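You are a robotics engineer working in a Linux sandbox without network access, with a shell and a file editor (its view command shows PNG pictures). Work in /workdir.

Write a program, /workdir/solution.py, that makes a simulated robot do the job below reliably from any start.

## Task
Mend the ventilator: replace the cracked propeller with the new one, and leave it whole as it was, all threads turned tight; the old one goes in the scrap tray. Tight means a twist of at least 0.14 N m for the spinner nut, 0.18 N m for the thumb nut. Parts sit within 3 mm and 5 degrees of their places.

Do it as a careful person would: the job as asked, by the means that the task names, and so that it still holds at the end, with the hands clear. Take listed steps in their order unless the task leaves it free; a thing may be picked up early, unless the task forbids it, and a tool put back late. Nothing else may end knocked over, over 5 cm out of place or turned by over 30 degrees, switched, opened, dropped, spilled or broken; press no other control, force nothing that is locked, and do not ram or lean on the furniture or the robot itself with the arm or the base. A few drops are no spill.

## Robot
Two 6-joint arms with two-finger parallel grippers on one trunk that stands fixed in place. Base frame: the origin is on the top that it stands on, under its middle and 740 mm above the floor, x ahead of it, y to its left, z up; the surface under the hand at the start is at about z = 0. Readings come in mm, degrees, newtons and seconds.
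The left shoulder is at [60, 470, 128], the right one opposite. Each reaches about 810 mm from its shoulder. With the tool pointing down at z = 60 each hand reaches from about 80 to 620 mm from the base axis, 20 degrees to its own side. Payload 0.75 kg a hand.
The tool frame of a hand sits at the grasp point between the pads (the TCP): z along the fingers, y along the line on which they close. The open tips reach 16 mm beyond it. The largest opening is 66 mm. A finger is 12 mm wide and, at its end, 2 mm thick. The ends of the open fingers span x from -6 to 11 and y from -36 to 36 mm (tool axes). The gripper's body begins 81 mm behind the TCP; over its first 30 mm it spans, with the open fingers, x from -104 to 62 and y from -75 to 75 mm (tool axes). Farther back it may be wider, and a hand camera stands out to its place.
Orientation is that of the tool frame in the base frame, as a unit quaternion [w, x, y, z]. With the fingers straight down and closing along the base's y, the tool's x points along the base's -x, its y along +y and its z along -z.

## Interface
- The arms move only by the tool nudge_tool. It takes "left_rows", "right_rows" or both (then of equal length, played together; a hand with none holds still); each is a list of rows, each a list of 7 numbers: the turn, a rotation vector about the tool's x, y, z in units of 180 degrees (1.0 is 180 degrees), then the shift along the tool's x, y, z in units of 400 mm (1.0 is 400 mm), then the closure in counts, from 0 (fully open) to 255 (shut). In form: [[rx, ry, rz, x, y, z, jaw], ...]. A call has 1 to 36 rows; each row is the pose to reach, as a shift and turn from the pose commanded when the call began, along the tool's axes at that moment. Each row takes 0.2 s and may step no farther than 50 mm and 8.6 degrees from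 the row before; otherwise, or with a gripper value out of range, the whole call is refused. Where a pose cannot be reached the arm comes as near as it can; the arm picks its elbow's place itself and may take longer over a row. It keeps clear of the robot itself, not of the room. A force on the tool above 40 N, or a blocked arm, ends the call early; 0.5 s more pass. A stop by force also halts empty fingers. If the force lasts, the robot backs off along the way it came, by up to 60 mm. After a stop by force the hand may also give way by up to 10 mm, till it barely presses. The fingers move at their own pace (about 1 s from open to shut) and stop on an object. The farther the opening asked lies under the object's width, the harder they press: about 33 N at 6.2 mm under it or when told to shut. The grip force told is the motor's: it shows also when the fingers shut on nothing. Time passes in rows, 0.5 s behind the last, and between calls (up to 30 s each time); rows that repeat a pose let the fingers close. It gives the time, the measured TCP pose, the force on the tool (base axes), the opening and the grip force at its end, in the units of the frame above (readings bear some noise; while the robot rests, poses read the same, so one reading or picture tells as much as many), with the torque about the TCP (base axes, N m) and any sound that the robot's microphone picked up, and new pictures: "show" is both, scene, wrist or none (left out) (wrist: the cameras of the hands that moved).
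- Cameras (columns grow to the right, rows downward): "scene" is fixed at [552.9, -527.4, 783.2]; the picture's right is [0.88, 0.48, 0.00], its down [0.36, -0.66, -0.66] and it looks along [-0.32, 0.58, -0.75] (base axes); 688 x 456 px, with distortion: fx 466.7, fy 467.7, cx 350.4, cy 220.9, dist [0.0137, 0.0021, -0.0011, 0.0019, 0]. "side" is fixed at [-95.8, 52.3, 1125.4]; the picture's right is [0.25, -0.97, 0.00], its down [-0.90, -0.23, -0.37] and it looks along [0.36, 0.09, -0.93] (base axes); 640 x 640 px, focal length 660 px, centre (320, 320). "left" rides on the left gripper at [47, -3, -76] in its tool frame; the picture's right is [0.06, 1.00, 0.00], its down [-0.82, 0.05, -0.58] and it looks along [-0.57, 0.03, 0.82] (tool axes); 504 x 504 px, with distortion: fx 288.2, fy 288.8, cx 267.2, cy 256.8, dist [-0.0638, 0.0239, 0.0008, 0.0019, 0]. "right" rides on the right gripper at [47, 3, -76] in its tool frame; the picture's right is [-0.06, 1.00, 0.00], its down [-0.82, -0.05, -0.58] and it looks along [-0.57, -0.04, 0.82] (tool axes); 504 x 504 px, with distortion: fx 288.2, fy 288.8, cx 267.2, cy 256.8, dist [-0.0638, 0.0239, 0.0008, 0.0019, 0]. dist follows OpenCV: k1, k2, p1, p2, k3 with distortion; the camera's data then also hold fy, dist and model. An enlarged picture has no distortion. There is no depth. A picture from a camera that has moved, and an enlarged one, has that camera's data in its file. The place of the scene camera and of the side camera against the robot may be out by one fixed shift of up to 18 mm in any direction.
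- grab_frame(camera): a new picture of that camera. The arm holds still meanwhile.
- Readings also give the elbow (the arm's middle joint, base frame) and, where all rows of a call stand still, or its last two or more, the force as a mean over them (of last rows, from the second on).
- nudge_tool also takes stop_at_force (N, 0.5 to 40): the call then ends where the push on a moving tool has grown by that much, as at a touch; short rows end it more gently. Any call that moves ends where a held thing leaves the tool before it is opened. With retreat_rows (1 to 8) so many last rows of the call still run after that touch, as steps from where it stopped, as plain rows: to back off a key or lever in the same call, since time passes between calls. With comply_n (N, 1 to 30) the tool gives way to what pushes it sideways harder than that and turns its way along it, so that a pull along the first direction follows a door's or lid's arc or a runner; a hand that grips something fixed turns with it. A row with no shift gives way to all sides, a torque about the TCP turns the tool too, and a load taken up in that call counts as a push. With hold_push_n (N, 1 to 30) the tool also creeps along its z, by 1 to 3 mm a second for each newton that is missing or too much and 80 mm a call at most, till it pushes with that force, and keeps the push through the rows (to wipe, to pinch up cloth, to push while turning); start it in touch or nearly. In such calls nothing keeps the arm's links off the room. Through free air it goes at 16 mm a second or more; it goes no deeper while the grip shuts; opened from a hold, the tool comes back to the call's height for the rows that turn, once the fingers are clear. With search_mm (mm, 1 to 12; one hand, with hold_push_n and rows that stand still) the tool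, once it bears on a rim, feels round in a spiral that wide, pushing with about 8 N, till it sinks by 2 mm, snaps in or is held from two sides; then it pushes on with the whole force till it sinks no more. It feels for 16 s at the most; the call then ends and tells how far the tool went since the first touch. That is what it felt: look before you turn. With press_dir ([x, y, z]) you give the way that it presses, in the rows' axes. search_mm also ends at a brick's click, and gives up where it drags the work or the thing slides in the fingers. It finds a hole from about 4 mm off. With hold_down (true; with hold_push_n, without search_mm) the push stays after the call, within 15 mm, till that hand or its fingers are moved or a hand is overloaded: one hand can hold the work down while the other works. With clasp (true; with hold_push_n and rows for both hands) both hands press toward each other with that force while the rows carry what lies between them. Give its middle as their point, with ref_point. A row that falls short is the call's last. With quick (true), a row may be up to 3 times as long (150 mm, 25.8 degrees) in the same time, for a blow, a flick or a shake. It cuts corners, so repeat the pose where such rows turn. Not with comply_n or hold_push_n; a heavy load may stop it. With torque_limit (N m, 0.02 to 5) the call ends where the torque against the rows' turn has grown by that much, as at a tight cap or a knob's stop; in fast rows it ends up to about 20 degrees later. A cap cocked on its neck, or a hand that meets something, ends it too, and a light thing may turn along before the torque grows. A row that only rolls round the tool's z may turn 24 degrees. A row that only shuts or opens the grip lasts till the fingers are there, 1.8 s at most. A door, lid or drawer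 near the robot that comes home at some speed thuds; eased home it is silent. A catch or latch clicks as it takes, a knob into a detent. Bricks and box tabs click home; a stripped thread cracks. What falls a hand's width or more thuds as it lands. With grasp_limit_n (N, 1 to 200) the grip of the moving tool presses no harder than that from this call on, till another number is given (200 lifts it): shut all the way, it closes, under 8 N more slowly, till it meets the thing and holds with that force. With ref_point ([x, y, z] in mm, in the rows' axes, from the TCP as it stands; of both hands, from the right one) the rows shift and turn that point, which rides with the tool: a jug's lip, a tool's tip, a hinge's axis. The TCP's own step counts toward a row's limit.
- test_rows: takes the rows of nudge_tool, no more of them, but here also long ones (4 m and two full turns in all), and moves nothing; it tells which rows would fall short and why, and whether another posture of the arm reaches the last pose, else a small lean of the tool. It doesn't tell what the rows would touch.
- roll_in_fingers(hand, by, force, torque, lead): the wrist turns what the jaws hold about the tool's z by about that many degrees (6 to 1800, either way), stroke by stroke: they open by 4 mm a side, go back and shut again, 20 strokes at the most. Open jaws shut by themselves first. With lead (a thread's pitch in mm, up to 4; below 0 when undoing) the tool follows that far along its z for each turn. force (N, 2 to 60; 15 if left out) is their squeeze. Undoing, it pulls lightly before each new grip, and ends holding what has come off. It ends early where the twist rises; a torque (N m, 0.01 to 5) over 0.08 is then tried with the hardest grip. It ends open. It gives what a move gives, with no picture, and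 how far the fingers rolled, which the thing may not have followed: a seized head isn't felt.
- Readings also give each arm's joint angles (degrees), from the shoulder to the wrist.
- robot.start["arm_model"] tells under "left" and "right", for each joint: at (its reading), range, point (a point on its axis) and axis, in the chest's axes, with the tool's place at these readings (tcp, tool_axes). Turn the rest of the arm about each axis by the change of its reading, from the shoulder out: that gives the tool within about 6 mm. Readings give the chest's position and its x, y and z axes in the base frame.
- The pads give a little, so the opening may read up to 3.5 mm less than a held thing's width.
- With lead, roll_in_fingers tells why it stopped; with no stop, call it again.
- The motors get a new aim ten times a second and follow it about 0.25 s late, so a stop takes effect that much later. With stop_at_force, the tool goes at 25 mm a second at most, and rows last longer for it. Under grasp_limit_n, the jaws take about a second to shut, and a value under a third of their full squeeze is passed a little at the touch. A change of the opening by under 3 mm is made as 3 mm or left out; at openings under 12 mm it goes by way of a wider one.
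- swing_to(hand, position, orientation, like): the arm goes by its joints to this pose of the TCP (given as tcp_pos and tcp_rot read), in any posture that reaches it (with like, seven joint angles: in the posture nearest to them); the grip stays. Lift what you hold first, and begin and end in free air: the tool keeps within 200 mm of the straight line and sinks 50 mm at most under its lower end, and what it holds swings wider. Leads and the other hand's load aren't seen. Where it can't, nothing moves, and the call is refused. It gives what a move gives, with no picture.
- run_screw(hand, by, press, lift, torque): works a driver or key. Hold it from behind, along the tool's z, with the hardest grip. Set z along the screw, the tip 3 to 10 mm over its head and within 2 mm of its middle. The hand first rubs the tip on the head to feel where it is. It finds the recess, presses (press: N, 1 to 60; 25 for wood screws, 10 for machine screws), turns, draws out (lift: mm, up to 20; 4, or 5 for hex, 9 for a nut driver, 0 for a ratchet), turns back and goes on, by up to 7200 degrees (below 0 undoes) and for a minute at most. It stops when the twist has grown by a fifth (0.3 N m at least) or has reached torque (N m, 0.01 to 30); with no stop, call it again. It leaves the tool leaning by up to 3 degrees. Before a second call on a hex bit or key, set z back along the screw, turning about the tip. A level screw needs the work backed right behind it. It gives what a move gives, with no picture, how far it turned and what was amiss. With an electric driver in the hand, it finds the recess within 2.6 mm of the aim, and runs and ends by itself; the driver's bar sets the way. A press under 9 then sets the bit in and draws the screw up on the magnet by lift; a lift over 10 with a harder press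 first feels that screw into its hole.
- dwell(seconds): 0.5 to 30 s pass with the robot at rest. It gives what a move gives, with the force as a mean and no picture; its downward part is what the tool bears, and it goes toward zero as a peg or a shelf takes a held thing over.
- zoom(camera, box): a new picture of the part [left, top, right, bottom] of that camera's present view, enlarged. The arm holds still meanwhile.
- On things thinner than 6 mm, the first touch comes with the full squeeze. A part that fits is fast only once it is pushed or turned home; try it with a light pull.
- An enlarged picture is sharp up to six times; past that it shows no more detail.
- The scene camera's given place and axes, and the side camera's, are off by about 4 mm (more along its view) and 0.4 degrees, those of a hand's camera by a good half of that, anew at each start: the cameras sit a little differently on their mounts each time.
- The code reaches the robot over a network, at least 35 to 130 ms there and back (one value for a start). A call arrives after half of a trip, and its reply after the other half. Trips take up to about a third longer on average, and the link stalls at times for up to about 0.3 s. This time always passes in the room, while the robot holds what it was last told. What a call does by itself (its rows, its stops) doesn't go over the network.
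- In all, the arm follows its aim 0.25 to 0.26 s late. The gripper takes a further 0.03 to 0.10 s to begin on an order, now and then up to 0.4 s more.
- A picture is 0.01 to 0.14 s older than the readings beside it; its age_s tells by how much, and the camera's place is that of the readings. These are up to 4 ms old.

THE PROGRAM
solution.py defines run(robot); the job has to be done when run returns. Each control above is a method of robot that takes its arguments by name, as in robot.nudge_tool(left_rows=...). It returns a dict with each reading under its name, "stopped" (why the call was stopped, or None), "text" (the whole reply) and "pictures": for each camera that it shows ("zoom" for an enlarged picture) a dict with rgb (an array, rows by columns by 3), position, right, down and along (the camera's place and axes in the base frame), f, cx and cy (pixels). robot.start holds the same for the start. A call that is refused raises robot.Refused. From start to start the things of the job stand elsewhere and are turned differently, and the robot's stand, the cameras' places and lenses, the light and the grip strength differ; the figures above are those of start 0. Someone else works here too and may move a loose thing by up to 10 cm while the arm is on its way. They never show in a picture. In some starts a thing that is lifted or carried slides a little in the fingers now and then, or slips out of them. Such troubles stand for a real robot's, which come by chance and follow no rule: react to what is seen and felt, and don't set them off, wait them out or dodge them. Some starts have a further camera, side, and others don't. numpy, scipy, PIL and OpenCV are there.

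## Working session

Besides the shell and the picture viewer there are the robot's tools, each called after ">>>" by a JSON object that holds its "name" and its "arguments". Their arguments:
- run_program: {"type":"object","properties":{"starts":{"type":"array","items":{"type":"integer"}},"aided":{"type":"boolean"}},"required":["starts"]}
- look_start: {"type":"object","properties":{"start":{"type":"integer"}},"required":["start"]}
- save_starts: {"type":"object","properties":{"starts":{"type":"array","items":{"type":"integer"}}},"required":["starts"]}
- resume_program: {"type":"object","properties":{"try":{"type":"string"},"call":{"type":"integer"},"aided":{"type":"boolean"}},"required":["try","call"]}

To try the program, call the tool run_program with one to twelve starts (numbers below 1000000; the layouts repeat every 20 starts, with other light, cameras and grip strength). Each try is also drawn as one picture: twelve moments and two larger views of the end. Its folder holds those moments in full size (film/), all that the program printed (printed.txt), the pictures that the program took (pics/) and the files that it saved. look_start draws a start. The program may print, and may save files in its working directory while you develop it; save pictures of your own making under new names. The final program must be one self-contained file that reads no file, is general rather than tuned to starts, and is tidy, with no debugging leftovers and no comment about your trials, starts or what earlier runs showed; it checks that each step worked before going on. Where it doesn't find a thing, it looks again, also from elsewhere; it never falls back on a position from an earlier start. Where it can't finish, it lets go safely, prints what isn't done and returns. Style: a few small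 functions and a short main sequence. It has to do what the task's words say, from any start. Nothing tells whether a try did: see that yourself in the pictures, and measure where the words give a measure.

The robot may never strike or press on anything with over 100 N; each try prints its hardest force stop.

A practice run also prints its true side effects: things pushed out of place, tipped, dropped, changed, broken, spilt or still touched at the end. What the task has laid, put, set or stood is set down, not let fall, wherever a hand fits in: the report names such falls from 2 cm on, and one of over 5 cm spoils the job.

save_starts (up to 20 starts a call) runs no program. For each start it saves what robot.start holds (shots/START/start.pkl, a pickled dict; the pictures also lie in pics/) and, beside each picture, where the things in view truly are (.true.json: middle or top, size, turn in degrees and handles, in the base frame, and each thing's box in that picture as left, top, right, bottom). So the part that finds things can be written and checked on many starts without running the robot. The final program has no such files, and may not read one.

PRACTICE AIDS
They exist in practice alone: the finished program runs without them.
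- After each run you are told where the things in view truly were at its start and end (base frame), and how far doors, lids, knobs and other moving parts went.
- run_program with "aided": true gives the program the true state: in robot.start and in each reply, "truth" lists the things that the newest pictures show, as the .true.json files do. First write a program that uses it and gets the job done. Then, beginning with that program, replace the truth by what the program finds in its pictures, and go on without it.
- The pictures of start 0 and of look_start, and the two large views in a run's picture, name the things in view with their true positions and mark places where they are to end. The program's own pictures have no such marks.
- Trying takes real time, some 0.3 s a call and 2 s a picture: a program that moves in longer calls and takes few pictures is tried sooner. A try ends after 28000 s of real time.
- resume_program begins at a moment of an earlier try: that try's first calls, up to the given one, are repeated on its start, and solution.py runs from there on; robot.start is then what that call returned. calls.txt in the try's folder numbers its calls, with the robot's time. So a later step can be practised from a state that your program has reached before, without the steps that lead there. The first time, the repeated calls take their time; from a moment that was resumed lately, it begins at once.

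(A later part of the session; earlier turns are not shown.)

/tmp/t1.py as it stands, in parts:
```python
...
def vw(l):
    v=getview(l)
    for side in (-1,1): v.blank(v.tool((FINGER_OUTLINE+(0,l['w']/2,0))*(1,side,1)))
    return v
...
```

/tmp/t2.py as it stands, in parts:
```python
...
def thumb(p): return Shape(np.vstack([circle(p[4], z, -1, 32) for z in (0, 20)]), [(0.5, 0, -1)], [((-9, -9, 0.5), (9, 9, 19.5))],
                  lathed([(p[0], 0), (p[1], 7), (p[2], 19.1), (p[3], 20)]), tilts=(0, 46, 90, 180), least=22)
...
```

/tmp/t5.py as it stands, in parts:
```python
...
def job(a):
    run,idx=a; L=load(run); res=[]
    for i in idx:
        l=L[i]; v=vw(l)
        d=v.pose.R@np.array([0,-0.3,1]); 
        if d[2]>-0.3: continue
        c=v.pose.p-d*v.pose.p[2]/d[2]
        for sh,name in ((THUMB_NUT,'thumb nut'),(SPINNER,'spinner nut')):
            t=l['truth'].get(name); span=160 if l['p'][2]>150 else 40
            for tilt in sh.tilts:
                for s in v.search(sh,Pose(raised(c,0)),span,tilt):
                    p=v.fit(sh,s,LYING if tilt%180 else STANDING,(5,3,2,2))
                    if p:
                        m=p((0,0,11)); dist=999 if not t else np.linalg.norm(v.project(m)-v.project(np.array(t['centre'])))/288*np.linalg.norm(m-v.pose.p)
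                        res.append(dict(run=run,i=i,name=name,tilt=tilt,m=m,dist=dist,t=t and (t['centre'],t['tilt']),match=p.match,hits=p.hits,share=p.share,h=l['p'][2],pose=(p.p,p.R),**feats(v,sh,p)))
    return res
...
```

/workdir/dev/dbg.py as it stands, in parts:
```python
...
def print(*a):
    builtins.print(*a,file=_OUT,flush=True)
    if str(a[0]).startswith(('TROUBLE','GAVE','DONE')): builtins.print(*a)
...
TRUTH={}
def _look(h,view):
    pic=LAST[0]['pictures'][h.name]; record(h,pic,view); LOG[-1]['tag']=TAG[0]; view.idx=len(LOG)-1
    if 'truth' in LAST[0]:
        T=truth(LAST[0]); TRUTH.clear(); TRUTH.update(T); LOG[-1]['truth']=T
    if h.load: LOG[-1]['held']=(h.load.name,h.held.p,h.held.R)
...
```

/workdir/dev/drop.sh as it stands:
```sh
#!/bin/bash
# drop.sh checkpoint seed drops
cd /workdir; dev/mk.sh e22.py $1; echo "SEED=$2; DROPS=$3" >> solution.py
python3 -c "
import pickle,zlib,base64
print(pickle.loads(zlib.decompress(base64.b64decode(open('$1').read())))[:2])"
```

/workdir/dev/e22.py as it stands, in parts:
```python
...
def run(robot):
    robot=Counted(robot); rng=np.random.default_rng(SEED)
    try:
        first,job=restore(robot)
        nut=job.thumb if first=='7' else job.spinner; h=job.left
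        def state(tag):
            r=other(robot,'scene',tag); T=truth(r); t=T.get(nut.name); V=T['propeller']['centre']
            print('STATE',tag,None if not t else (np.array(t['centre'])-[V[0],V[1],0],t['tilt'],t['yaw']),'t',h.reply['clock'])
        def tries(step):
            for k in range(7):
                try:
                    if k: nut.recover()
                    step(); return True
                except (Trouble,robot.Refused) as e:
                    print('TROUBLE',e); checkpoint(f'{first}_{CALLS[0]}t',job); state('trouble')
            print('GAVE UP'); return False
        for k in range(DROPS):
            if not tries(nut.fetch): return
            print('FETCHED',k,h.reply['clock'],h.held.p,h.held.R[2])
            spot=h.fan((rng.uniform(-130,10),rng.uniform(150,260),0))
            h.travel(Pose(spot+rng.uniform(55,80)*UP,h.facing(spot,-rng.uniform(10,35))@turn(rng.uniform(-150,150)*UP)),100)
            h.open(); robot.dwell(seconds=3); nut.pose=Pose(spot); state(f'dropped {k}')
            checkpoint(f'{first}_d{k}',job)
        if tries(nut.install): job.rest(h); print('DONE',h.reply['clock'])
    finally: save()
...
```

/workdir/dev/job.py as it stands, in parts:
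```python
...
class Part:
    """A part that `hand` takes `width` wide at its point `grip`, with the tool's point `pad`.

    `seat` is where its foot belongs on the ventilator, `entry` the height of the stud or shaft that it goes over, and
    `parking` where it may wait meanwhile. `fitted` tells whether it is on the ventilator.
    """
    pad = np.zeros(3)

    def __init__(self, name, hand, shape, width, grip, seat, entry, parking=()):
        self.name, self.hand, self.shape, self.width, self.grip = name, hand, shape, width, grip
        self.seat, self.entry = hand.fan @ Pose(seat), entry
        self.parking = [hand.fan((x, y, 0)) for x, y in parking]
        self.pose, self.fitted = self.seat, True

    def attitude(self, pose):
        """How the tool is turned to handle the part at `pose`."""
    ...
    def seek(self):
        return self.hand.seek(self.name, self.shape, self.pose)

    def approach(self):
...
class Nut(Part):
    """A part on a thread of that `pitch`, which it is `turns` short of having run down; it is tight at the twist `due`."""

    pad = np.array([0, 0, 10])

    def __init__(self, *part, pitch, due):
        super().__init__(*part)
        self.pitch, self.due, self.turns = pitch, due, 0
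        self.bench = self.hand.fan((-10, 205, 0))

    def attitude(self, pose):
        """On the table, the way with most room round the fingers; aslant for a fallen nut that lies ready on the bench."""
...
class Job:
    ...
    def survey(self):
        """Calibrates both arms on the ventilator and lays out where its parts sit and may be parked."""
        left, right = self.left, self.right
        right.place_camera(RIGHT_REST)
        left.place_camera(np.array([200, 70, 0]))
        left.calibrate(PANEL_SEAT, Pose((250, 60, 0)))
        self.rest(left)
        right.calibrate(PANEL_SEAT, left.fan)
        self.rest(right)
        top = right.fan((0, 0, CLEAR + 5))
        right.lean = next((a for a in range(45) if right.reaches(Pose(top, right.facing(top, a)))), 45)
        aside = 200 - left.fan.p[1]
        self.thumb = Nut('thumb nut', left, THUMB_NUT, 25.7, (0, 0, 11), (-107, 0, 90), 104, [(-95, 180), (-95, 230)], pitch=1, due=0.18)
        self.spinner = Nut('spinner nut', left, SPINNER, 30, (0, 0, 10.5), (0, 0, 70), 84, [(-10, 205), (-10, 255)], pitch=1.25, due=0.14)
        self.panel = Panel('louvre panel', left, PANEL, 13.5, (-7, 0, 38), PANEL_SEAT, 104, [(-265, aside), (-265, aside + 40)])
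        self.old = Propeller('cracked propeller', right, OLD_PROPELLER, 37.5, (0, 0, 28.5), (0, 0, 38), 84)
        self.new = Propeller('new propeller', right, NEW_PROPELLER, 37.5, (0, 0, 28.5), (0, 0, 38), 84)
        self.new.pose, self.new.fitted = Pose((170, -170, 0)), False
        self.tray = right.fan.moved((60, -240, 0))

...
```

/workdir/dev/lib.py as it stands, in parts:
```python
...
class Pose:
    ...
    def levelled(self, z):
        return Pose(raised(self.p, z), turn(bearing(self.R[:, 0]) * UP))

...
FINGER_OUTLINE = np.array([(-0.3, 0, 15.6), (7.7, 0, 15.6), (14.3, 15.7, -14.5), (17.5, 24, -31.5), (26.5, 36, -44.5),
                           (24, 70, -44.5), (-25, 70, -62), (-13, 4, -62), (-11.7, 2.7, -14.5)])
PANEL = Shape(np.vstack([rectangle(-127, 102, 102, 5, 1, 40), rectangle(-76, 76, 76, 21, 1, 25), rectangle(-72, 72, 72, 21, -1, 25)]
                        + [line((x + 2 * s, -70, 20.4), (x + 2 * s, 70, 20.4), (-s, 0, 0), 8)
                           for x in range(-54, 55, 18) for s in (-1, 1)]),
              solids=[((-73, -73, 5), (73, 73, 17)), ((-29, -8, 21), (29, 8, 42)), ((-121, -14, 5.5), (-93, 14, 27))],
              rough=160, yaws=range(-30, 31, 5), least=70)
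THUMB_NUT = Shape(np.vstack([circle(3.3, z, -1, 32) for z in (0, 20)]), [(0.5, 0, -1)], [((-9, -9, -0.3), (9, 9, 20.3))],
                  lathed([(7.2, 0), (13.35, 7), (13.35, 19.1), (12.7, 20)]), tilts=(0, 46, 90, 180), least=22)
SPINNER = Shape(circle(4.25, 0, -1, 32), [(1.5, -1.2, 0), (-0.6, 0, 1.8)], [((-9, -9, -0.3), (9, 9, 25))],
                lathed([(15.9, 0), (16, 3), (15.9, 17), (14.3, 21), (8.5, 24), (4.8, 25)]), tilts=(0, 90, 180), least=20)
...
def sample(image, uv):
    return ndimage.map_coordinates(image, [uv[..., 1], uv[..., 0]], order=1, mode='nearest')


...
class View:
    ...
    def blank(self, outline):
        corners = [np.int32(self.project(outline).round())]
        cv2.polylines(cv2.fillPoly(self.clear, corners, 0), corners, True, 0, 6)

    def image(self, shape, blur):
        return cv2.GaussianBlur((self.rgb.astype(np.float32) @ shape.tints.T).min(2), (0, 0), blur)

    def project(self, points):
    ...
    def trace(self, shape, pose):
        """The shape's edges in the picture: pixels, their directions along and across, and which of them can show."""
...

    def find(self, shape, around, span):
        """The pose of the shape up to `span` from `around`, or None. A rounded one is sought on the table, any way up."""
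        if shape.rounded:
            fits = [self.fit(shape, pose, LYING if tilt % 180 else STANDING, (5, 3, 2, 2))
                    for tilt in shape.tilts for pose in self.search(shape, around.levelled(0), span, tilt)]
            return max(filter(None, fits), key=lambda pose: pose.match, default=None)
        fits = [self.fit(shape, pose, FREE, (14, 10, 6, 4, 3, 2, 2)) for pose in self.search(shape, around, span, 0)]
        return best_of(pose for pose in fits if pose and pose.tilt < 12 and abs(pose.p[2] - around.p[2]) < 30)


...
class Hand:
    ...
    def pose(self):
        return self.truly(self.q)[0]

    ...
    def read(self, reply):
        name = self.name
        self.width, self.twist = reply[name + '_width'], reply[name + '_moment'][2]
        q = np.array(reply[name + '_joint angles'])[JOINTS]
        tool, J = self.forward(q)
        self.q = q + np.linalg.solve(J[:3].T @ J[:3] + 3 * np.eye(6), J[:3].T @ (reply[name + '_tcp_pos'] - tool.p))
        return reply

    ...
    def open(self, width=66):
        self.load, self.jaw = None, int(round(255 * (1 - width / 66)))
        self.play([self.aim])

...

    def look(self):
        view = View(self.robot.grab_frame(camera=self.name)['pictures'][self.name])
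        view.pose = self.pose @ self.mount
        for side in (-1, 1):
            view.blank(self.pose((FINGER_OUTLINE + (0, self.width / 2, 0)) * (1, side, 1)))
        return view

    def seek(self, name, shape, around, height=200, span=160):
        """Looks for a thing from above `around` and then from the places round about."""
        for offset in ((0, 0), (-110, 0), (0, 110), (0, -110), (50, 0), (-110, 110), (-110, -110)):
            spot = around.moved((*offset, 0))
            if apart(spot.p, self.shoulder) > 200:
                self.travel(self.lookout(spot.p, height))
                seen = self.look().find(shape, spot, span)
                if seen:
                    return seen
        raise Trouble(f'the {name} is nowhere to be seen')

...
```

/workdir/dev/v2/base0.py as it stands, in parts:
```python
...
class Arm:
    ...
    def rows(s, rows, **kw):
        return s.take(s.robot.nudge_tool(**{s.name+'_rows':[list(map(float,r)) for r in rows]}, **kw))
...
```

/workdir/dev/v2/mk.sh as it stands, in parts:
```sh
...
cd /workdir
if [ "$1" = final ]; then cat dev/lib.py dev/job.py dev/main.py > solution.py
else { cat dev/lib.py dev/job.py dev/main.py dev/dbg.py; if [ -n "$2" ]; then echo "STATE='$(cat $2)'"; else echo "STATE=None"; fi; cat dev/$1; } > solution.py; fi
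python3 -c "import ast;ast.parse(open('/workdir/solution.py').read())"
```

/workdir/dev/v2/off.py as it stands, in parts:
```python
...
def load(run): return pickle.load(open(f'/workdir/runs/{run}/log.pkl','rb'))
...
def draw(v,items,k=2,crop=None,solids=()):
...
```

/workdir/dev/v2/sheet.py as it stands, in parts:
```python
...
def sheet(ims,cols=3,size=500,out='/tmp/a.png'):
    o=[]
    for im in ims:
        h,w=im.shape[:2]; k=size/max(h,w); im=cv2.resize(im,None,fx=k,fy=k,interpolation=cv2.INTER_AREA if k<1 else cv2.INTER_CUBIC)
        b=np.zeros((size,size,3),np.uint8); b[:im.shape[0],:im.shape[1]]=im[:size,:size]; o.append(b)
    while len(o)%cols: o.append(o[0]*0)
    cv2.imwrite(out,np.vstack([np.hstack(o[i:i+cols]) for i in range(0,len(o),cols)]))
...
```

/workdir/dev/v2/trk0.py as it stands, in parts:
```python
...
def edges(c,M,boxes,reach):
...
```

```bash
cd /workdir && sed -i 's/for z in (0, 20)\]), \[(0.5, 0, -1)\]/for z in (0, 20)]), [(0.9, 0, -1)]/' dev/lib.py && grep -n "THUMB_NUT =" dev/lib.py && cp /tmp/fp.pkl /tmp/fp0.pkl && sed -i "s/for sh,name in ((THUMB_NUT,'thumb nut'),(SPINNER,'spinner nut')):/for sh,name in ((THUMB_NUT,'thumb nut'),):/" /tmp/t5.py && OMP_NUM_THREADS=1 OPENBLAS_NUM_THREADS=1 timeout 570 python3 /tmp/t5.py && cat > /tmp/t6.py <<'E'
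import pickle,numpy as np
np.set_printoptions(precision=1,suppress=True,linewidth=200)
R=pickle.load(open('/tmp/fp.pkl','rb'))+[r for r in pickle.load(open('/tmp/fp0.pkl','rb')) if r['name']=='spinner nut']
c=lambda r:r['inn'][1]-r['out'][3]
for name in ('thumb nut','spinner nut'):
    A=[r for r in R if r['name']==name]
    pos=[r for r in A if r['dist']<30 and r['t'][0][2]<30]
    best={}
    for r in pos:
        k=r['run'],r['i']
        if k not in best or r['match']>best[k]['match']: best[k]=r
    pos=list(best.values()); neg=[r for r in A if r['dist']>45]
    print(name,len(pos),len(neg))
    f=lambda r:print('    ',r['run'],r['i'],r['tilt'],r['m'],f"h {r['h']:.0f} c {c(r):.0f} match {r['match']:.2f} h{r['hits']} auc {r['auc']:.2f} vis {r['vis']:.2f}",r['rgb'],r['inn'],r['out'])
    print('neg')
    for r in sorted(neg,key=lambda r:-c(r))[:22]: f(r)
    print('pos')
    for r in sorted(pos,key=c)[:8]: f(r)
E
python3 /tmp/t6.py
```

```text
150:THUMB_NUT = Shape(np.vstack([circle(3.3, z, -1, 32) for z in (0, 20)]), [(0.9, 0, -1)], [((-9, -9, -0.3), (9, 9, 20.3))],
74 354
1312
thumb nut 127 235
neg
     029_start15 16 90 [227.2  37.5  13.3] h 159 c 45 match 0.53 h32 auc 0.95 vis 1.00 [144.  109.2  65.2] [50.8 59.9 63.3 65.1 66.9] [-25.6 -18.1  -6.8  15.2  57.3]
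     029_start15 16 90 [225.   35.3  13.4] h 159 c 38 match 0.53 h35 auc 0.98 vis 1.00 [141.7 108.3  67.4] [48.  55.2 62.9 65.2 66.6] [-25.5 -23.1 -14.6  16.9  43.4]
     029_start11 16 90 [327.2 125.4  13.4] h 160 c 34 match 0.41 h34 auc 0.96 vis 1.00 [125.5  90.6  42.6] [66.9 68.4 70.4 78.8 79.4] [ 9.9 13.9 28.5 34.8 64.8]
     029_start9 16 90 [169.3  78.1  13.4] h 158 c 33 match 0.46 h37 auc 0.98 vis 1.00 [83.2 61.  32.3] [40.2 41.9 42.8 47.3 47.6] [-2.8  7.   7.6  8.9 36.1]
     029_start5 16 90 [224.3  80.2  13.3] h 156 c 33 match 0.50 h36 auc 0.98 vis 1.00 [100.9  74.1  37.7] [50.4 51.1 53.4 56.6 57.7] [ 6.1  7.8 11.  18.5 46. ]
     029_start11 44 90 [346.2  96.9  13.4] h 160 c 33 match 0.52 h42 auc 0.82 vis 1.00 [253.  243.1 194.6] [27.8 29.9 31.1 34.1 35.1] [-67.6 -63.7 -45.2  -2.7  35.6]
     041_start1 45 90 [410.5 108.6  13.4] h 160 c 32 match 0.47 h38 auc 0.82 vis 1.00 [253.9 236.5 187.3] [33.4 36.8 38.1 41.3 42.4] [-61.3 -56.8  -7.6   4.7  43.6]
     029_start6 37 90 [321.2 133.9  13.3] h 126 c 32 match 0.43 h34 auc 0.90 vis 1.00 [67.9 69.7 61.2] [-31.6   0.2   4.1   4.7   5. ] [-73.  -58.  -54.1 -31.8   3.8]
     029_start9 17 90 [166.3  78.1  13.4] h 180 c 32 match 0.61 h52 auc 0.99 vis 1.00 [82.9 60.6 32.8] [40.  40.4 42.2 44.4 45.1] [ 2.3  6.6  7.3  8.8 33.4]
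     029_start9 17 90 [168.1  77.5  13.4] h 180 c 31 match 0.68 h51 auc 0.97 vis 1.00 [77.8 57.1 30. ] [36.6 39.2 40.8 42.9 44.9] [-2.2  6.3  7.1  7.8 26.5]
     029_start9 16 90 [167.4  78.4  13.3] h 158 c 31 match 0.48 h33 auc 0.98 vis 1.00 [91.2 66.6 35.9] [41.8 42.1 46.1 47.  47.8] [ 2.4  7.3  7.8 10.8 37.1]
     029_start1 46 90 [410.9 107.8  13.4] h 158 c 30 match 0.48 h37 auc 0.83 vis 1.00 [250.6 231.4 184.2] [32.3 34.3 40.6 41.6 42.1] [-60.9 -57.2 -14.3   3.9  42.5]
     029_start15 16 90 [224.8  76.6  13.3] h 159 c 30 match 0.52 h44 auc 0.94 vis 1.00 [144.2 109.   62.8] [61.9 63.4 65.7 69.8 70.5] [-24.7 -12.3  -4.1  33.3  60.4]
     029_start10 44 90 [424.7  67.7  13.4] h 157 c 29 match 0.44 h33 auc 0.89 vis 1.00 [220.6 198.5 160.8] [34.8 36.6 37.4 37.7 38.2] [-50.3 -45.8 -18.2   7.4  37.4]
     041_start6 45 90 [256.5 106.4  13.4] h 156 c 28 match 0.42 h33 auc 0.84 vis 1.00 [231.1 212.6 171.3] [32.5 33.8 36.2 36.7 37.3] [-56.5 -48.3 -12.4   5.4  37.1]
     029_start1 17 90 [385.6 135.7  13.3] h 158 c 28 match 0.46 h38 auc 0.95 vis 1.00 [130.2  89.8  42.5] [66.6 70.  73.2 77.3 80.4] [10.9 13.2 34.5 41.7 66.1]
     029_start4 16 90 [168.4  79.8  13.4] h 159 c 28 match 0.64 h56 auc 0.98 vis 1.00 [87.7 63.9 32.8] [42.1 43.4 45.6 48.  48.4] [11.5 13.3 14.2 15.2 26.9]
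     029_start12 17 90 [377.3 134.1  13.4] h 159 c 28 match 0.59 h55 auc 0.98 vis 1.00 [80.7 59.5 28.6] [42.1 43.  43.7 45.  46.1] [11.3 12.6 13.8 15.  19.4]
     029_start15 16 90 [256.8  19.3  13.4] h 159 c 28 match 0.57 h48 auc 0.91 vis 1.00 [127.6 107.9  76.5] [-9.4 28.6 37.9 56.9 63.1] [-21.6 -18.8 -11.3   0.9  14.4]
     029_start9 47 90 [188.3  48.3  13.3] h 184 c 27 match 0.51 h38 auc 0.87 vis 1.00 [211.3 202.6 180. ] [ 6.8  8.7  9.4  9.8 10. ] [-66.4 -65.5 -45.  -18.5  10. ]
     029_start11 16 90 [327.4  86.1  13.3] h 160 c 27 match 0.52 h32 auc 0.93 vis 1.00 [134.1  97.6  48.2] [64.1 69.8 72.  73.9 74.7] [ 5.1 10.1 18.8 42.7 70.7]
     029_start9 17 90 [168.6 102.   13.4] h 180 c 27 match 0.65 h53 auc 0.93 vis 1.00 [73.  53.3 27.1] [29.9 35.6 38.2 39.4 40.2] [ 6.9  7.4  8.   8.9 31.2]
pos
     039_start113 22 90 [264.2 122.3  13.3] h 202 c -6 match 0.92 h22 auc 0.00 vis 0.24 [0. 0. 0.] [0. 0. 0. 0. 0.] [3.1 3.9 5.3 6.1 6.7]
     029_start15 33 90 [201.3 223.5  13.4] h 202 c 16 match 0.60 h52 auc 0.94 vis 1.00 [255.  254.9 180.5] [-3.8  9.  49.8 60.1 70.8] [-23.1 -22.1 -19.8  -6.6   6.9]
     041_start1 34 46 [330.  282.5  12.8] h 199 c 24 match 0.60 h85 auc 1.00 vis 1.00 [254.7 254.  169.9] [22.9 32.7 57.4 82.  94.1] [ 6.7  7.3  7.9  9.  11.6]
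     041_start6 34 90 [176.4 283.4  13.3] h 200 c 25 match 0.62 h50 auc 0.99 vis 1.00 [255.  254.7 159.7] [22.8 34.2 68.2 81.7 89.1] [ 3.4  3.9  4.9  9.4 16.1]
     029_start5 34 0 [200.2 226.8  11. ] h 200 c 33 match 0.63 h78 auc 1.00 vis 1.00 [222.8 222.1 144.6] [15.  26.7 55.3 74.4 85.6] [-9.5 -9.  -7.8 -6.1  1.3]
     039_start113 19 90 [211.8 232.6  13.4] h 53 c 33 match 0.65 h59 auc 1.00 vis 1.00 [97.5 71.  20.8] [38.1 39.8 75.6 81.1 95.6] [1.9 2.9 4.6 7.  8.1]
     039_start113 7 90 [223.5 186.3  13.3] h 201 c 35 match 0.69 h30 auc 1.00 vis 0.54 [82.3 66.6 16.1] [ 23.3  39.7  59.3  78.9 100.1] [2.4 3.  3.7 4.7 6.7]
     041_start113 39 0 [215.9 170.   11. ] h 198 c 37 match 0.70 h85 auc 1.00 vis 1.00 [254.5 254.4 145.1] [ 35.6  44.1  79.7  97.  108.4] [4.2 4.9 5.9 7.  9. ]
spinner nut 107 116
neg
     029_start14 51 90 [265.2 143.9  16. ] h 202 c 59 match 0.74 h34 auc 1.00 vis 0.57 [218.2 199.8 165.5] [85.5 86.1 87.1 87.8 88.1] [10.4 11.7 13.6 27.6 38.9]
     029_start14 51 180 [267.  141.2  14. ] h 202 c 58 match 0.58 h23 auc 1.00 vis 0.47 [218.1 200.1 165.4] [85.1 86.2 87.  87.8 88.3] [10.8 12.2 14.5 27.8 41. ]
     029_start14 51 0 [267.3 137.   11. ] h 202 c 58 match 0.59 h23 auc 1.00 vis 0.46 [218.4 200.3 165.8] [85.2 86.1 87.  87.8 88.4] [10.9 12.1 14.4 28.1 47.1]
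     029_start14 51 90 [266.9 143.9  16. ] h 202 c 58 match 0.65 h24 auc 1.00 vis 0.47 [218.2 200.2 165.7] [84.9 86.1 87.  87.9 88.5] [11.1 12.  15.2 28.6 40.2]
     029_start14 51 90 [266.9 144.   16. ] h 202 c 57 match 0.64 h25 auc 1.00 vis 0.47 [218.3 200.1 165.6] [84.8 86.1 87.  87.9 88.5] [11.1 12.  15.  28.7 40.4]
     029_start7 45 90 [263.7 140.6  16. ] h 201 c 54 match 0.82 h28 auc 1.00 vis 0.40 [215.7 205.6 168.9] [59.9 64.9 76.1 77.4 77.7] [ 6.1  6.9  7.9 11.  26.5]
     029_start12 55 90 [307.7 140.4  16. ] h 205 c 45 match 0.67 h37 auc 0.97 vis 0.62 [196.3 189.4 160.6] [65.6 66.  66.8 67.9 68.7] [ 5.5  7.2  9.8 21.4 39.7]
     029_start12 55 90 [307.7 140.4  16. ] h 205 c 44 match 0.67 h36 auc 0.97 vis 0.62 [196.2 189.5 160.6] [65.6 66.  66.8 67.8 68.7] [ 5.5  7.2  9.6 21.5 39.7]
     029_start12 55 90 [309.3 141.1  16. ] h 205 c 44 match 0.56 h24 auc 0.96 vis 0.54 [195.8 189.1 160.4] [65.3 65.8 66.9 67.8 69.2] [ 5.3  6.5 13.4 21.8 31.1]
     029_start12 55 90 [309.3 141.1  16. ] h 205 c 44 match 0.57 h25 auc 0.96 vis 0.54 [195.8 189.1 160.3] [65.3 65.8 66.9 67.8 69.2] [ 5.2  6.5 13.5 22.  31.2]
     029_start12 55 0 [309.5 134.6  11. ] h 205 c 43 match 0.46 h25 auc 0.94 vis 0.53 [196.4 189.7 160.9] [65.  65.7 66.9 67.9 69.2] [ 5.7  6.4 12.5 22.5 56. ]
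     029_start9 47 90 [197.4  47.8  16. ] h 184 c 29 match 0.43 h34 auc 0.98 vis 1.00 [216.4 208.2 185. ] [67.4 73.7 75.2 75.9 76.5] [-22.4 -18.7  15.8  44.6  63.1]
     029_start1 47 90 [315.1 141.4  16. ] h 200 c 29 match 0.53 h37 auc 0.85 vis 0.76 [254.9 253.2 206.7] [76.9 77.6 78.3 78.8 79.5] [17.7 19.8 34.5 48.8 80.1]
     043_start4 18 0 [190.7  52.7  11. ] h 200 c 25 match 0.37 h42 auc 0.95 vis 1.00 [197.6 190.5 163.6] [58.3 66.3 68.1 68.8 69.6] [-22.6 -20.5   9.4  40.8  64. ]
     029_start3 51 90 [348.2 100.5  16. ] h 155 c 24 match 0.44 h43 auc 0.98 vis 1.00 [214.6 193.9 161.1] [83.8 87.2 89.6 92.3 95.6] [-17.1 -13.1  28.1  62.8  81.5]
     043_start4 18 90 [191.4  48.2  16. ] h 200 c 24 match 0.45 h37 auc 0.95 vis 1.00 [197.3 190.  162.5] [59.  66.7 67.9 68.4 68.9] [-22.   -8.   24.   43.   62.9]
     029_start9 47 90 [192.3  45.9  16. ] h 184 c 23 match 0.51 h44 auc 0.96 vis 1.00 [217.3 208.9 185.8] [67.9 72.8 75.4 76.  76.9] [-22.2 -15.1  17.8  49.4  72.2]
     041_start113 16 90 [297.9  -5.6  16. ] h 158 c 23 match 0.47 h33 auc 0.98 vis 1.00 [216.3 195.9 158. ] [81.2 87.9 89.  90.8 92. ] [-8.4 -5.2  9.5 64.9 84.8]
     041_start113 16 90 [297.8  -4.8  16. ] h 158 c 22 match 0.48 h38 auc 0.97 vis 1.00 [215.9 195.7 156.7] [85.1 87.  89.1 90.4 91.6] [-4.9 -0.7  7.1 64.7 84.8]
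     029_start4 50 90 [197.5  50.9  16. ] h 159 c 21 match 0.60 h47 auc 0.97 vis 1.00 [191.4 184.1 157.7] [58.  65.7 66.8 67.6 69. ] [-21.2 -17.1  18.1  44.7  60.2]
     029_start9 17 90 [193.5  48.9  16. ] h 180 c 20 match 0.64 h66 auc 0.97 vis 1.00 [193.5 185.1 165. ] [63.7 64.4 67.2 68.1 68.3] [ 6.6  8.9 13.2 44.4 61.8]
     029_start11 44 90 [350.4  97.6  16. ] h 160 c 19 match 0.61 h44 auc 0.94 vis 1.00 [252.4 242.3 192.9] [78.  83.3 86.8 87.8 88.2] [-26.8 -16.4   6.   64.3  83.9]
pos
     036_start113 17 90 [307.3 184.2  16. ] h 51 c 30 match 0.87 h70 auc 1.00 vis 1.00 [116.1 106.7  82.4] [38.1 43.1 48.  55.2 63.8] [ 6.9  7.9 10.  13.2 15. ]
     040_start117 14 90 [269.6 334.3  16. ] h 55 c 30 match 0.81 h72 auc 1.00 vis 1.00 [119.9 113.1  89.1] [35.5 38.  43.7 46.7 48.1] [4.5 5.4 6.7 8.1 9.3]
     040_start117 15 90 [269.3 334.3  16. ] h 55 c 34 match 0.78 h61 auc 1.00 vis 1.00 [118.3 111.7  90.1] [38.6 40.7 43.6 46.4 48.6] [4.3 5.  5.7 6.4 7.2]
     040_start117 24 0 [255.5 489.3  11. ] h 53 c 35 match 0.74 h66 auc 1.00 vis 1.00 [124.6 116.5  91.2] [35.4 44.2 47.  51.4 52.8] [ 5.3  6.4  8.   9.4 10.3]
     036_start113 29 180 [300.2 191.3  14. ] h 51 c 35 match 0.76 h90 auc 1.00 vis 1.00 [119.6 106.8  84.8] [45.5 48.3 51.5 53.4 56.6] [ 6.9  8.4 10.7 13.4 14.9]
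     041_start4 35 0 [207.3 249.1  11. ] h 51 c 35 match 0.69 h61 auc 1.00 vis 1.00 [152.2 149.3 133. ] [31.1 44.  49.7 55.4 59.4] [ 3.3  4.4  5.9  8.6 11.3]
     040_start117 0 0 [379.7 285.7  11. ] h 199 c 36 match 0.82 h69 auc 1.00 vis 1.00 [173.3 167.  146. ] [36.7 43.5 59.7 65.  66.8] [5.3 6.2 6.7 7.2 7.7]
     040_start117 4 0 [324.8 416.5  11. ] h 53 c 36 match 0.75 h63 auc 1.00 vis 1.00 [124.3 116.2  92.3] [39.5 44.6 46.7 48.9 51. ] [6.2 6.5 7.4 8.1 8.6]
```

```bash
cd /workdir && cat > /tmp/t9.py <<'E'
exec(open('/tmp/t1.py').read().split("if __name__")[0])
R=pickle.load(open('/tmp/fp.pkl','rb'))+[r for r in pickle.load(open('/tmp/fp0.pkl','rb')) if r['name']=='spinner nut']
c=lambda r:r['inn'][1]-r['out'][3]
VX={0:(320,100),1:(420,100),12:(420,100),4:(220,50),9:(220,50),5:(270,50),15:(270,50),6:(270,100),8:(420,50),10:(420,50),16:(420,50),13:(320,0),18:(320,0),19:(270,0)}
L={}; P=[]
for r in sorted(R,key=lambda r:r['run']):
    if r['dist']<45: continue
    if r['run'] not in L: L={r['run']:load(r['run'])}
    l=L[r['run']][r['i']]; v=vw(l); V=VX.get(int(r['run'].split('start')[1])%20,(370,100))
    poses=[Pose((*V,85))]; t=l['truth'].get('louvre panel')
    if t: poses.append(Pose((t['centre'][0]+13,t['centre'][1],t['centre'][2]-20)))
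    inside=False
    for p in poses:
        b=p(PANEL.edges[:,:3]); h=cv2.convexHull(np.float32(v.project(np.vstack([b,b*(1,1,0)]))))
        inside|=cv2.pointPolygonTest(h,tuple(map(float,v.project(r['m']))),True)>-12
    if not inside:
        print(r['name'],r['run'],r['i'],r['tilt'],r['m'],f"h {r['h']:.0f} c {c(r):.0f} match {r['match']:.2f} h{r['hits']} auc {r['auc']:.2f} vis {r['vis']:.2f}",r['rgb'])
        v.tag=r['name']; P.append(draw(v,[],2,(r['m'],50)))
if P: sheet(P[:32],8,190)
E
python3 /tmp/t9.py
```

```text
spinner nut 029_start1 47 90 [525.72 300.46  16.  ] h 200 c 0 match 0.53 h53 auc 0.84 vis 1.00 [204.24 188.19 153.85]
spinner nut 029_start1 47 90 [525.72 300.46  16.  ] h 200 c 0 match 0.56 h61 auc 0.84 vis 1.00 [204.23 188.27 154.15]
spinner nut 029_start15 45 0 [203.67 220.3   11.  ] h 202 c -32 match 0.49 h45 auc 0.22 vis 1.00 [202.11 158.54  58.49]
spinner nut 029_start15 45 90 [199.45 224.62  16.  ] h 202 c -32 match 0.42 h59 auc 0.21 vis 1.00 [204.36 158.75  58.45]
spinner nut 029_start15 45 90 [199.56 225.22  16.  ] h 202 c -32 match 0.41 h39 auc 0.20 vis 1.00 [206.53 164.    59.62]
spinner nut 029_start15 51 0 [254.81 214.31  11.  ] h 199 c -35 match 0.40 h47 auc 0.26 vis 1.00 [182.76 141.77  46.94]
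spinner nut 029_start15 51 90 [254.26 215.14  16.  ] h 199 c -39 match 0.44 h58 auc 0.24 vis 1.00 [189.61 145.32  45.95]
spinner nut 029_start15 51 90 [253.85 215.09  16.  ] h 199 c -39 match 0.41 h62 auc 0.23 vis 1.00 [190.95 145.79  46.86]
spinner nut 029_start15 51 90 [255.35 213.62  16.  ] h 199 c -39 match 0.50 h46 auc 0.19 vis 1.00 [189.43 146.18  46.65]
spinner nut 029_start15 51 90 [253.84 215.08  16.  ] h 199 c -38 match 0.40 h61 auc 0.24 vis 1.00 [191.75 145.88  46.96]
spinner nut 029_start5 46 0 [201.57 228.17  11.  ] h 202 c -34 match 0.42 h40 auc 0.13 vis 1.00 [143.45 109.94  33.76]
thumb nut 036_start113 19 90 [303.41 183.47  13.35] h 52 c 14 match 0.42 h33 auc 0.93 vis 1.00 [233.57 216.19 187.5 ]
thumb nut 036_start113 23 90 [303.08 195.78  13.35] h 47 c 13 match 0.63 h54 auc 0.98 vis 1.00 [169.28 155.87 126.87]
spinner nut 039_start113 7 90 [225.89 175.35  16.  ] h 201 c -26 match 0.58 h37 auc 0.53 vis 0.32 [113.67 121.97  90.69]
spinner nut 039_start113 7 90 [225.9  175.35  16.  ] h 201 c -27 match 0.58 h38 auc 0.53 vis 0.32 [113.84 121.93  90.01]
```

```bash
cd /workdir && cat > /tmp/t10.py <<'E'
exec(open('/tmp/t1.py').read().split("if __name__")[0])
R=pickle.load(open('/tmp/fp.pkl','rb'))+[r for r in pickle.load(open('/tmp/fp0.pkl','rb')) if r['name']=='spinner nut']
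best={}
for r in R:
    if r['dist']<30 and r['t'][0][2]<30:
        k=r['name'],r['run'],r['i']
        if k not in best or r['match']>best[k]['match']: best[k]=r
NEG={('spinner nut','029_start1',47),('spinner nut','029_start15',45),('spinner nut','029_start15',51),('spinner nut','029_start5',46),('thumb nut','036_start113',19),('thumb nut','036_start113',23),('spinner nut','039_start113',7)}
S=[(1,r) for r in best.values()]+[(0,r) for r in R if r['dist']>45 and (r['name'],r['run'],r['i']) in NEG]
L={}; out={}
for ok,r in sorted(S,key=lambda s:s[1]['run']):
    if r['run'] not in L: L={r['run']:load(r['run'])}
    v=vw(L[r['run']][r['i']]); sh=THUMB_NUT if r['name'][0]=='t' else SPINNER; im=v.image(sh,0.7)
    uv,_,ac,shows=v.trace(sh,Pose(*r['pose'])); shows[sh.rounded:]=False; shows&=sample(v.clear,uv)>0
    f=[np.median((sample(im,uv+k*ac)-sample(im,uv-k*ac))[shows]) for k in (3,6)]+[r['inn'][2]-r['out'][2]]
    out.setdefault((r['name'],ok),[]).append(f)
for k,a in out.items(): print(k,len(a)); print(np.percentile(a,[0,2,10,50,90,100],0).T)
E
python3 /tmp/t10.py
```

```text
('thumb nut', 1) 127
[[ 36.92  44.75  55.23  83.66 109.52 136.68]
 [  8.48  48.38  60.16  94.63 126.96 159.32]
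 [ -5.33  54.38  63.21  96.62 127.43 155.06]]
('spinner nut', 1) 107
[[28.71 29.59 38.59 49.51 63.16 69.49]
 [32.7  33.74 43.18 57.02 70.56 74.84]
 [37.01 38.11 47.68 61.21 72.63 75.38]]
('spinner nut', 0) 14
[[ -0.18   0.39   2.03   6.42  53.74  63.08]
 [-28.28 -28.22 -28.02 -24.07  60.45  63.1 ]
 [-32.88 -31.93 -29.15 -23.89  56.48  62.06]]
('thumb nut', 0) 2
[[11.7  11.72 11.77 12.04 12.3  12.37]
 [15.44 15.44 15.46 15.56 15.66 15.69]
 [15.84 15.87 16.01 16.67 17.33 17.5 ]]
```

```bash
cd /workdir && sed -i 's/f=\[np.median.*/f=np.percentile((sample(im,uv+3*ac)-sample(im,uv-3*ac))[shows],[10,20,30])/' /tmp/t10.py && python3 /tmp/t10.py
```

```text
('thumb nut', 1) 127
[[ -6.19   2.35  21.51  48.68  71.37 107.07]
 [  0.99  14.77  28.87  53.26  83.14 111.32]
 [ 20.52  26.38  43.24  67.92  99.7  120.68]]
('spinner nut', 1) 107
[[ 8.68 17.51 23.87 35.08 43.77 51.49]
 [18.89 21.26 27.21 38.48 49.6  56.01]
 [22.09 26.12 32.07 42.21 58.75 67.58]]
('spinner nut', 0) 14
[[-22.24 -21.64 -19.82 -10.31  -0.87  -0.81]
 [-14.6  -14.58 -12.82  -3.86   0.43   0.76]
 [ -6.11  -5.7   -4.05   0.86   3.72  16.37]]
('thumb nut', 0) 2
[[ 0.37  0.38  0.42  0.65  0.88  0.93]
 [ 1.23  1.25  1.36  1.87  2.38  2.51]
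 [ 5.95  6.06  6.51  8.72 10.94 11.49]]
```

```bash
cd /workdir && python3 - <<'E'
s=open('dev/lib.py').read()
def rep(old,new):
    global s
    assert s.count(old)==1,old
    s=s.replace(old,new)
rep('''    def find(self, shape, around, span):''','''    def stands_out(self, shape, pose):
        """Whether a rounded shape differs from its background nearly all round."""
        uv, _, across, shows = (rows[:shape.rounded] for rows in self.trace(shape, pose))
        image = self.image(shape, 0.7)
        steps = (sample(image, uv + 3 * across) - sample(image, uv - 3 * across))[shows & (sample(self.clear, uv) > 0)]
        return (steps > 10).sum() > 0.75 * len(steps)

    def find(self, shape, around, span):''')
rep('''            return max(filter(None, fits), key=lambda pose: pose.match, default=None)''',
'''            return max((pose for pose in fits if pose and self.stands_out(shape, pose)), key=lambda pose: pose.match, default=None)''')
rep('''    def look(self):
        view''','''    def look(self, ignore=()):
        """A picture with the fingers blanked out, and with them each heap of points in `ignore`."""
        view''')
rep('''            view.blank(self.pose((FINGER_OUTLINE + (0, self.width / 2, 0)) * (1, side, 1)))
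''','''            view.blank(view.project(self.pose((FINGER_OUTLINE + (0, self.width / 2, 0)) * (1, side, 1))))
        for points in ignore:
            view.blank(cv2.convexHull(np.float32(view.project(points))))
''')
rep('''        corners = [np.int32(self.project(outline).round())]''','''        corners = [np.int32(outline.round())]''')
rep('''height=200, span=160):''','''height=200, span=160, ignore=()):''')
rep('''seen = self.look().find(shape, spot, span)''','''seen = self.look(ignore).find(shape, spot, span)''')
open('dev/lib.py','w').write(s)
s=open('dev/job.py').read()
rep('''        return self.hand.seek(self.name, self.shape, self.pose)
''','''        bulks = [pose(part.shape.edges[:, :3]) for part in self.lookalikes for pose in (part.seat, part.pose)]
        ignore = [np.vstack([points, points * (1, 1, 0)]) for points in bulks]
        return self.hand.seek(self.name, self.shape, self.pose, ignore=ignore).levelled(0)
''')
rep('''    `parking` where it may wait meanwhile. `fitted` tells whether it is on the ventilator.
    """
    pad = np.zeros(3)
''','''    `parking` where it may wait meanwhile. `fitted` tells whether it is on the ventilator. It is not sought on `lookalikes`.
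    """
    pad, lookalikes = np.zeros(3), ()
''')
rep('''`due`."""

    pad''','''`due`."""
    pad''')
rep('''        self.new.pose, self.new.fitted''','''        self.thumb.lookalikes = self.spinner.lookalikes = [self.panel]
        self.new.pose, self.new.fitted''')
open('dev/job.py','w').write(s)
s=open('dev/dbg.py').read()
rep('def _look(h,view):','def _look(h,view,*a):')
open('dev/dbg.py','w').write(s)
s=open('dev/e22.py').read()
rep("        nut=job.thumb","        job.thumb.lookalikes=job.spinner.lookalikes=[job.panel]\n        nut=job.thumb")
open('dev/e22.py','w').write(s)
E
sed -i 's/v.blank(v.tool((FINGER_OUTLINE+(0,l\[.w.\]\/2,0))\*(1,side,1)))/v.blank(v.project(v.tool((FINGER_OUTLINE+(0,l["w"]\/2,0))*(1,side,1))))/' /tmp/t1.py; grep blank /tmp/t1.py; dev/drop.sh runs/041_start4/ck_7.txt 1 6
```

```text
    for side in (-1,1): v.blank(v.project(v.tool((FINGER_OUTLINE+(0,l["w"]/2,0))*(1,side,1))))
(343, '7')
```

>>> {"name": "resume_program", "arguments": {"try": "041_start4", "call": 343, "aided": true}}

```text
start 4: the program ran to its end; ended at 846 s after 155 calls; force stops 0; side effects: none; picture: runs/044_start4/film.png
truly, at the start (base frame, mm): propeller middle [121.0, -186.0, 16.0], turned -105.0 degrees; louvre panel middle [207.0, 50.0, 105.0], turned -90.0 degrees; spinner nut middle [220.0, 50.0, 83.0], turned -90.0 degrees; thumb nut middle [113.0, 50.0, 100.0], turned -90.0 degrees; cracked propeller middle [221.0, 50.0, 54.0], turned -90.0 degrees; scrap tray top [320.0, -200.0, 4.0], turned -90.0 degrees; scrap tray middle [320.0, -200.0, 15.0], turned -90.0 degrees; fan leaflet middle [456.0, 418.0, 133.0], turned -106.0 degrees
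truly, at the end (base frame, mm): propeller middle [221.0, 49.0, 54.0], turned -110.0 degrees; louvre panel middle [207.0, 51.0, 105.0], turned -90.0 degrees; spinner nut middle [220.0, 50.0, 83.0], turned -26.0 degrees; thumb nut middle [88.0, 322.0, 13.0], turned -118.0 degrees; cracked propeller middle [321.0, -200.0, 20.0], turned -117.0 degrees; scrap tray top [320.0, -200.0, 4.0], turned -90.0 degrees; scrap tray middle [320.0, -200.0, 15.0], turned -90.0 degrees; fan leaflet middle [456.0, 418.0, 133.0], turned -106.0 degrees
TROUBLE it found no way there; nothing moved
TROUBLE it found no way there; nothing moved
TROUBLE it found no way there; nothing moved
TROUBLE it found no way there; nothing moved
TROUBLE it found no way there; nothing moved
TROUBLE it found no way there; nothing moved
TROUBLE it found no way there; nothing moved
GAVE UP
```

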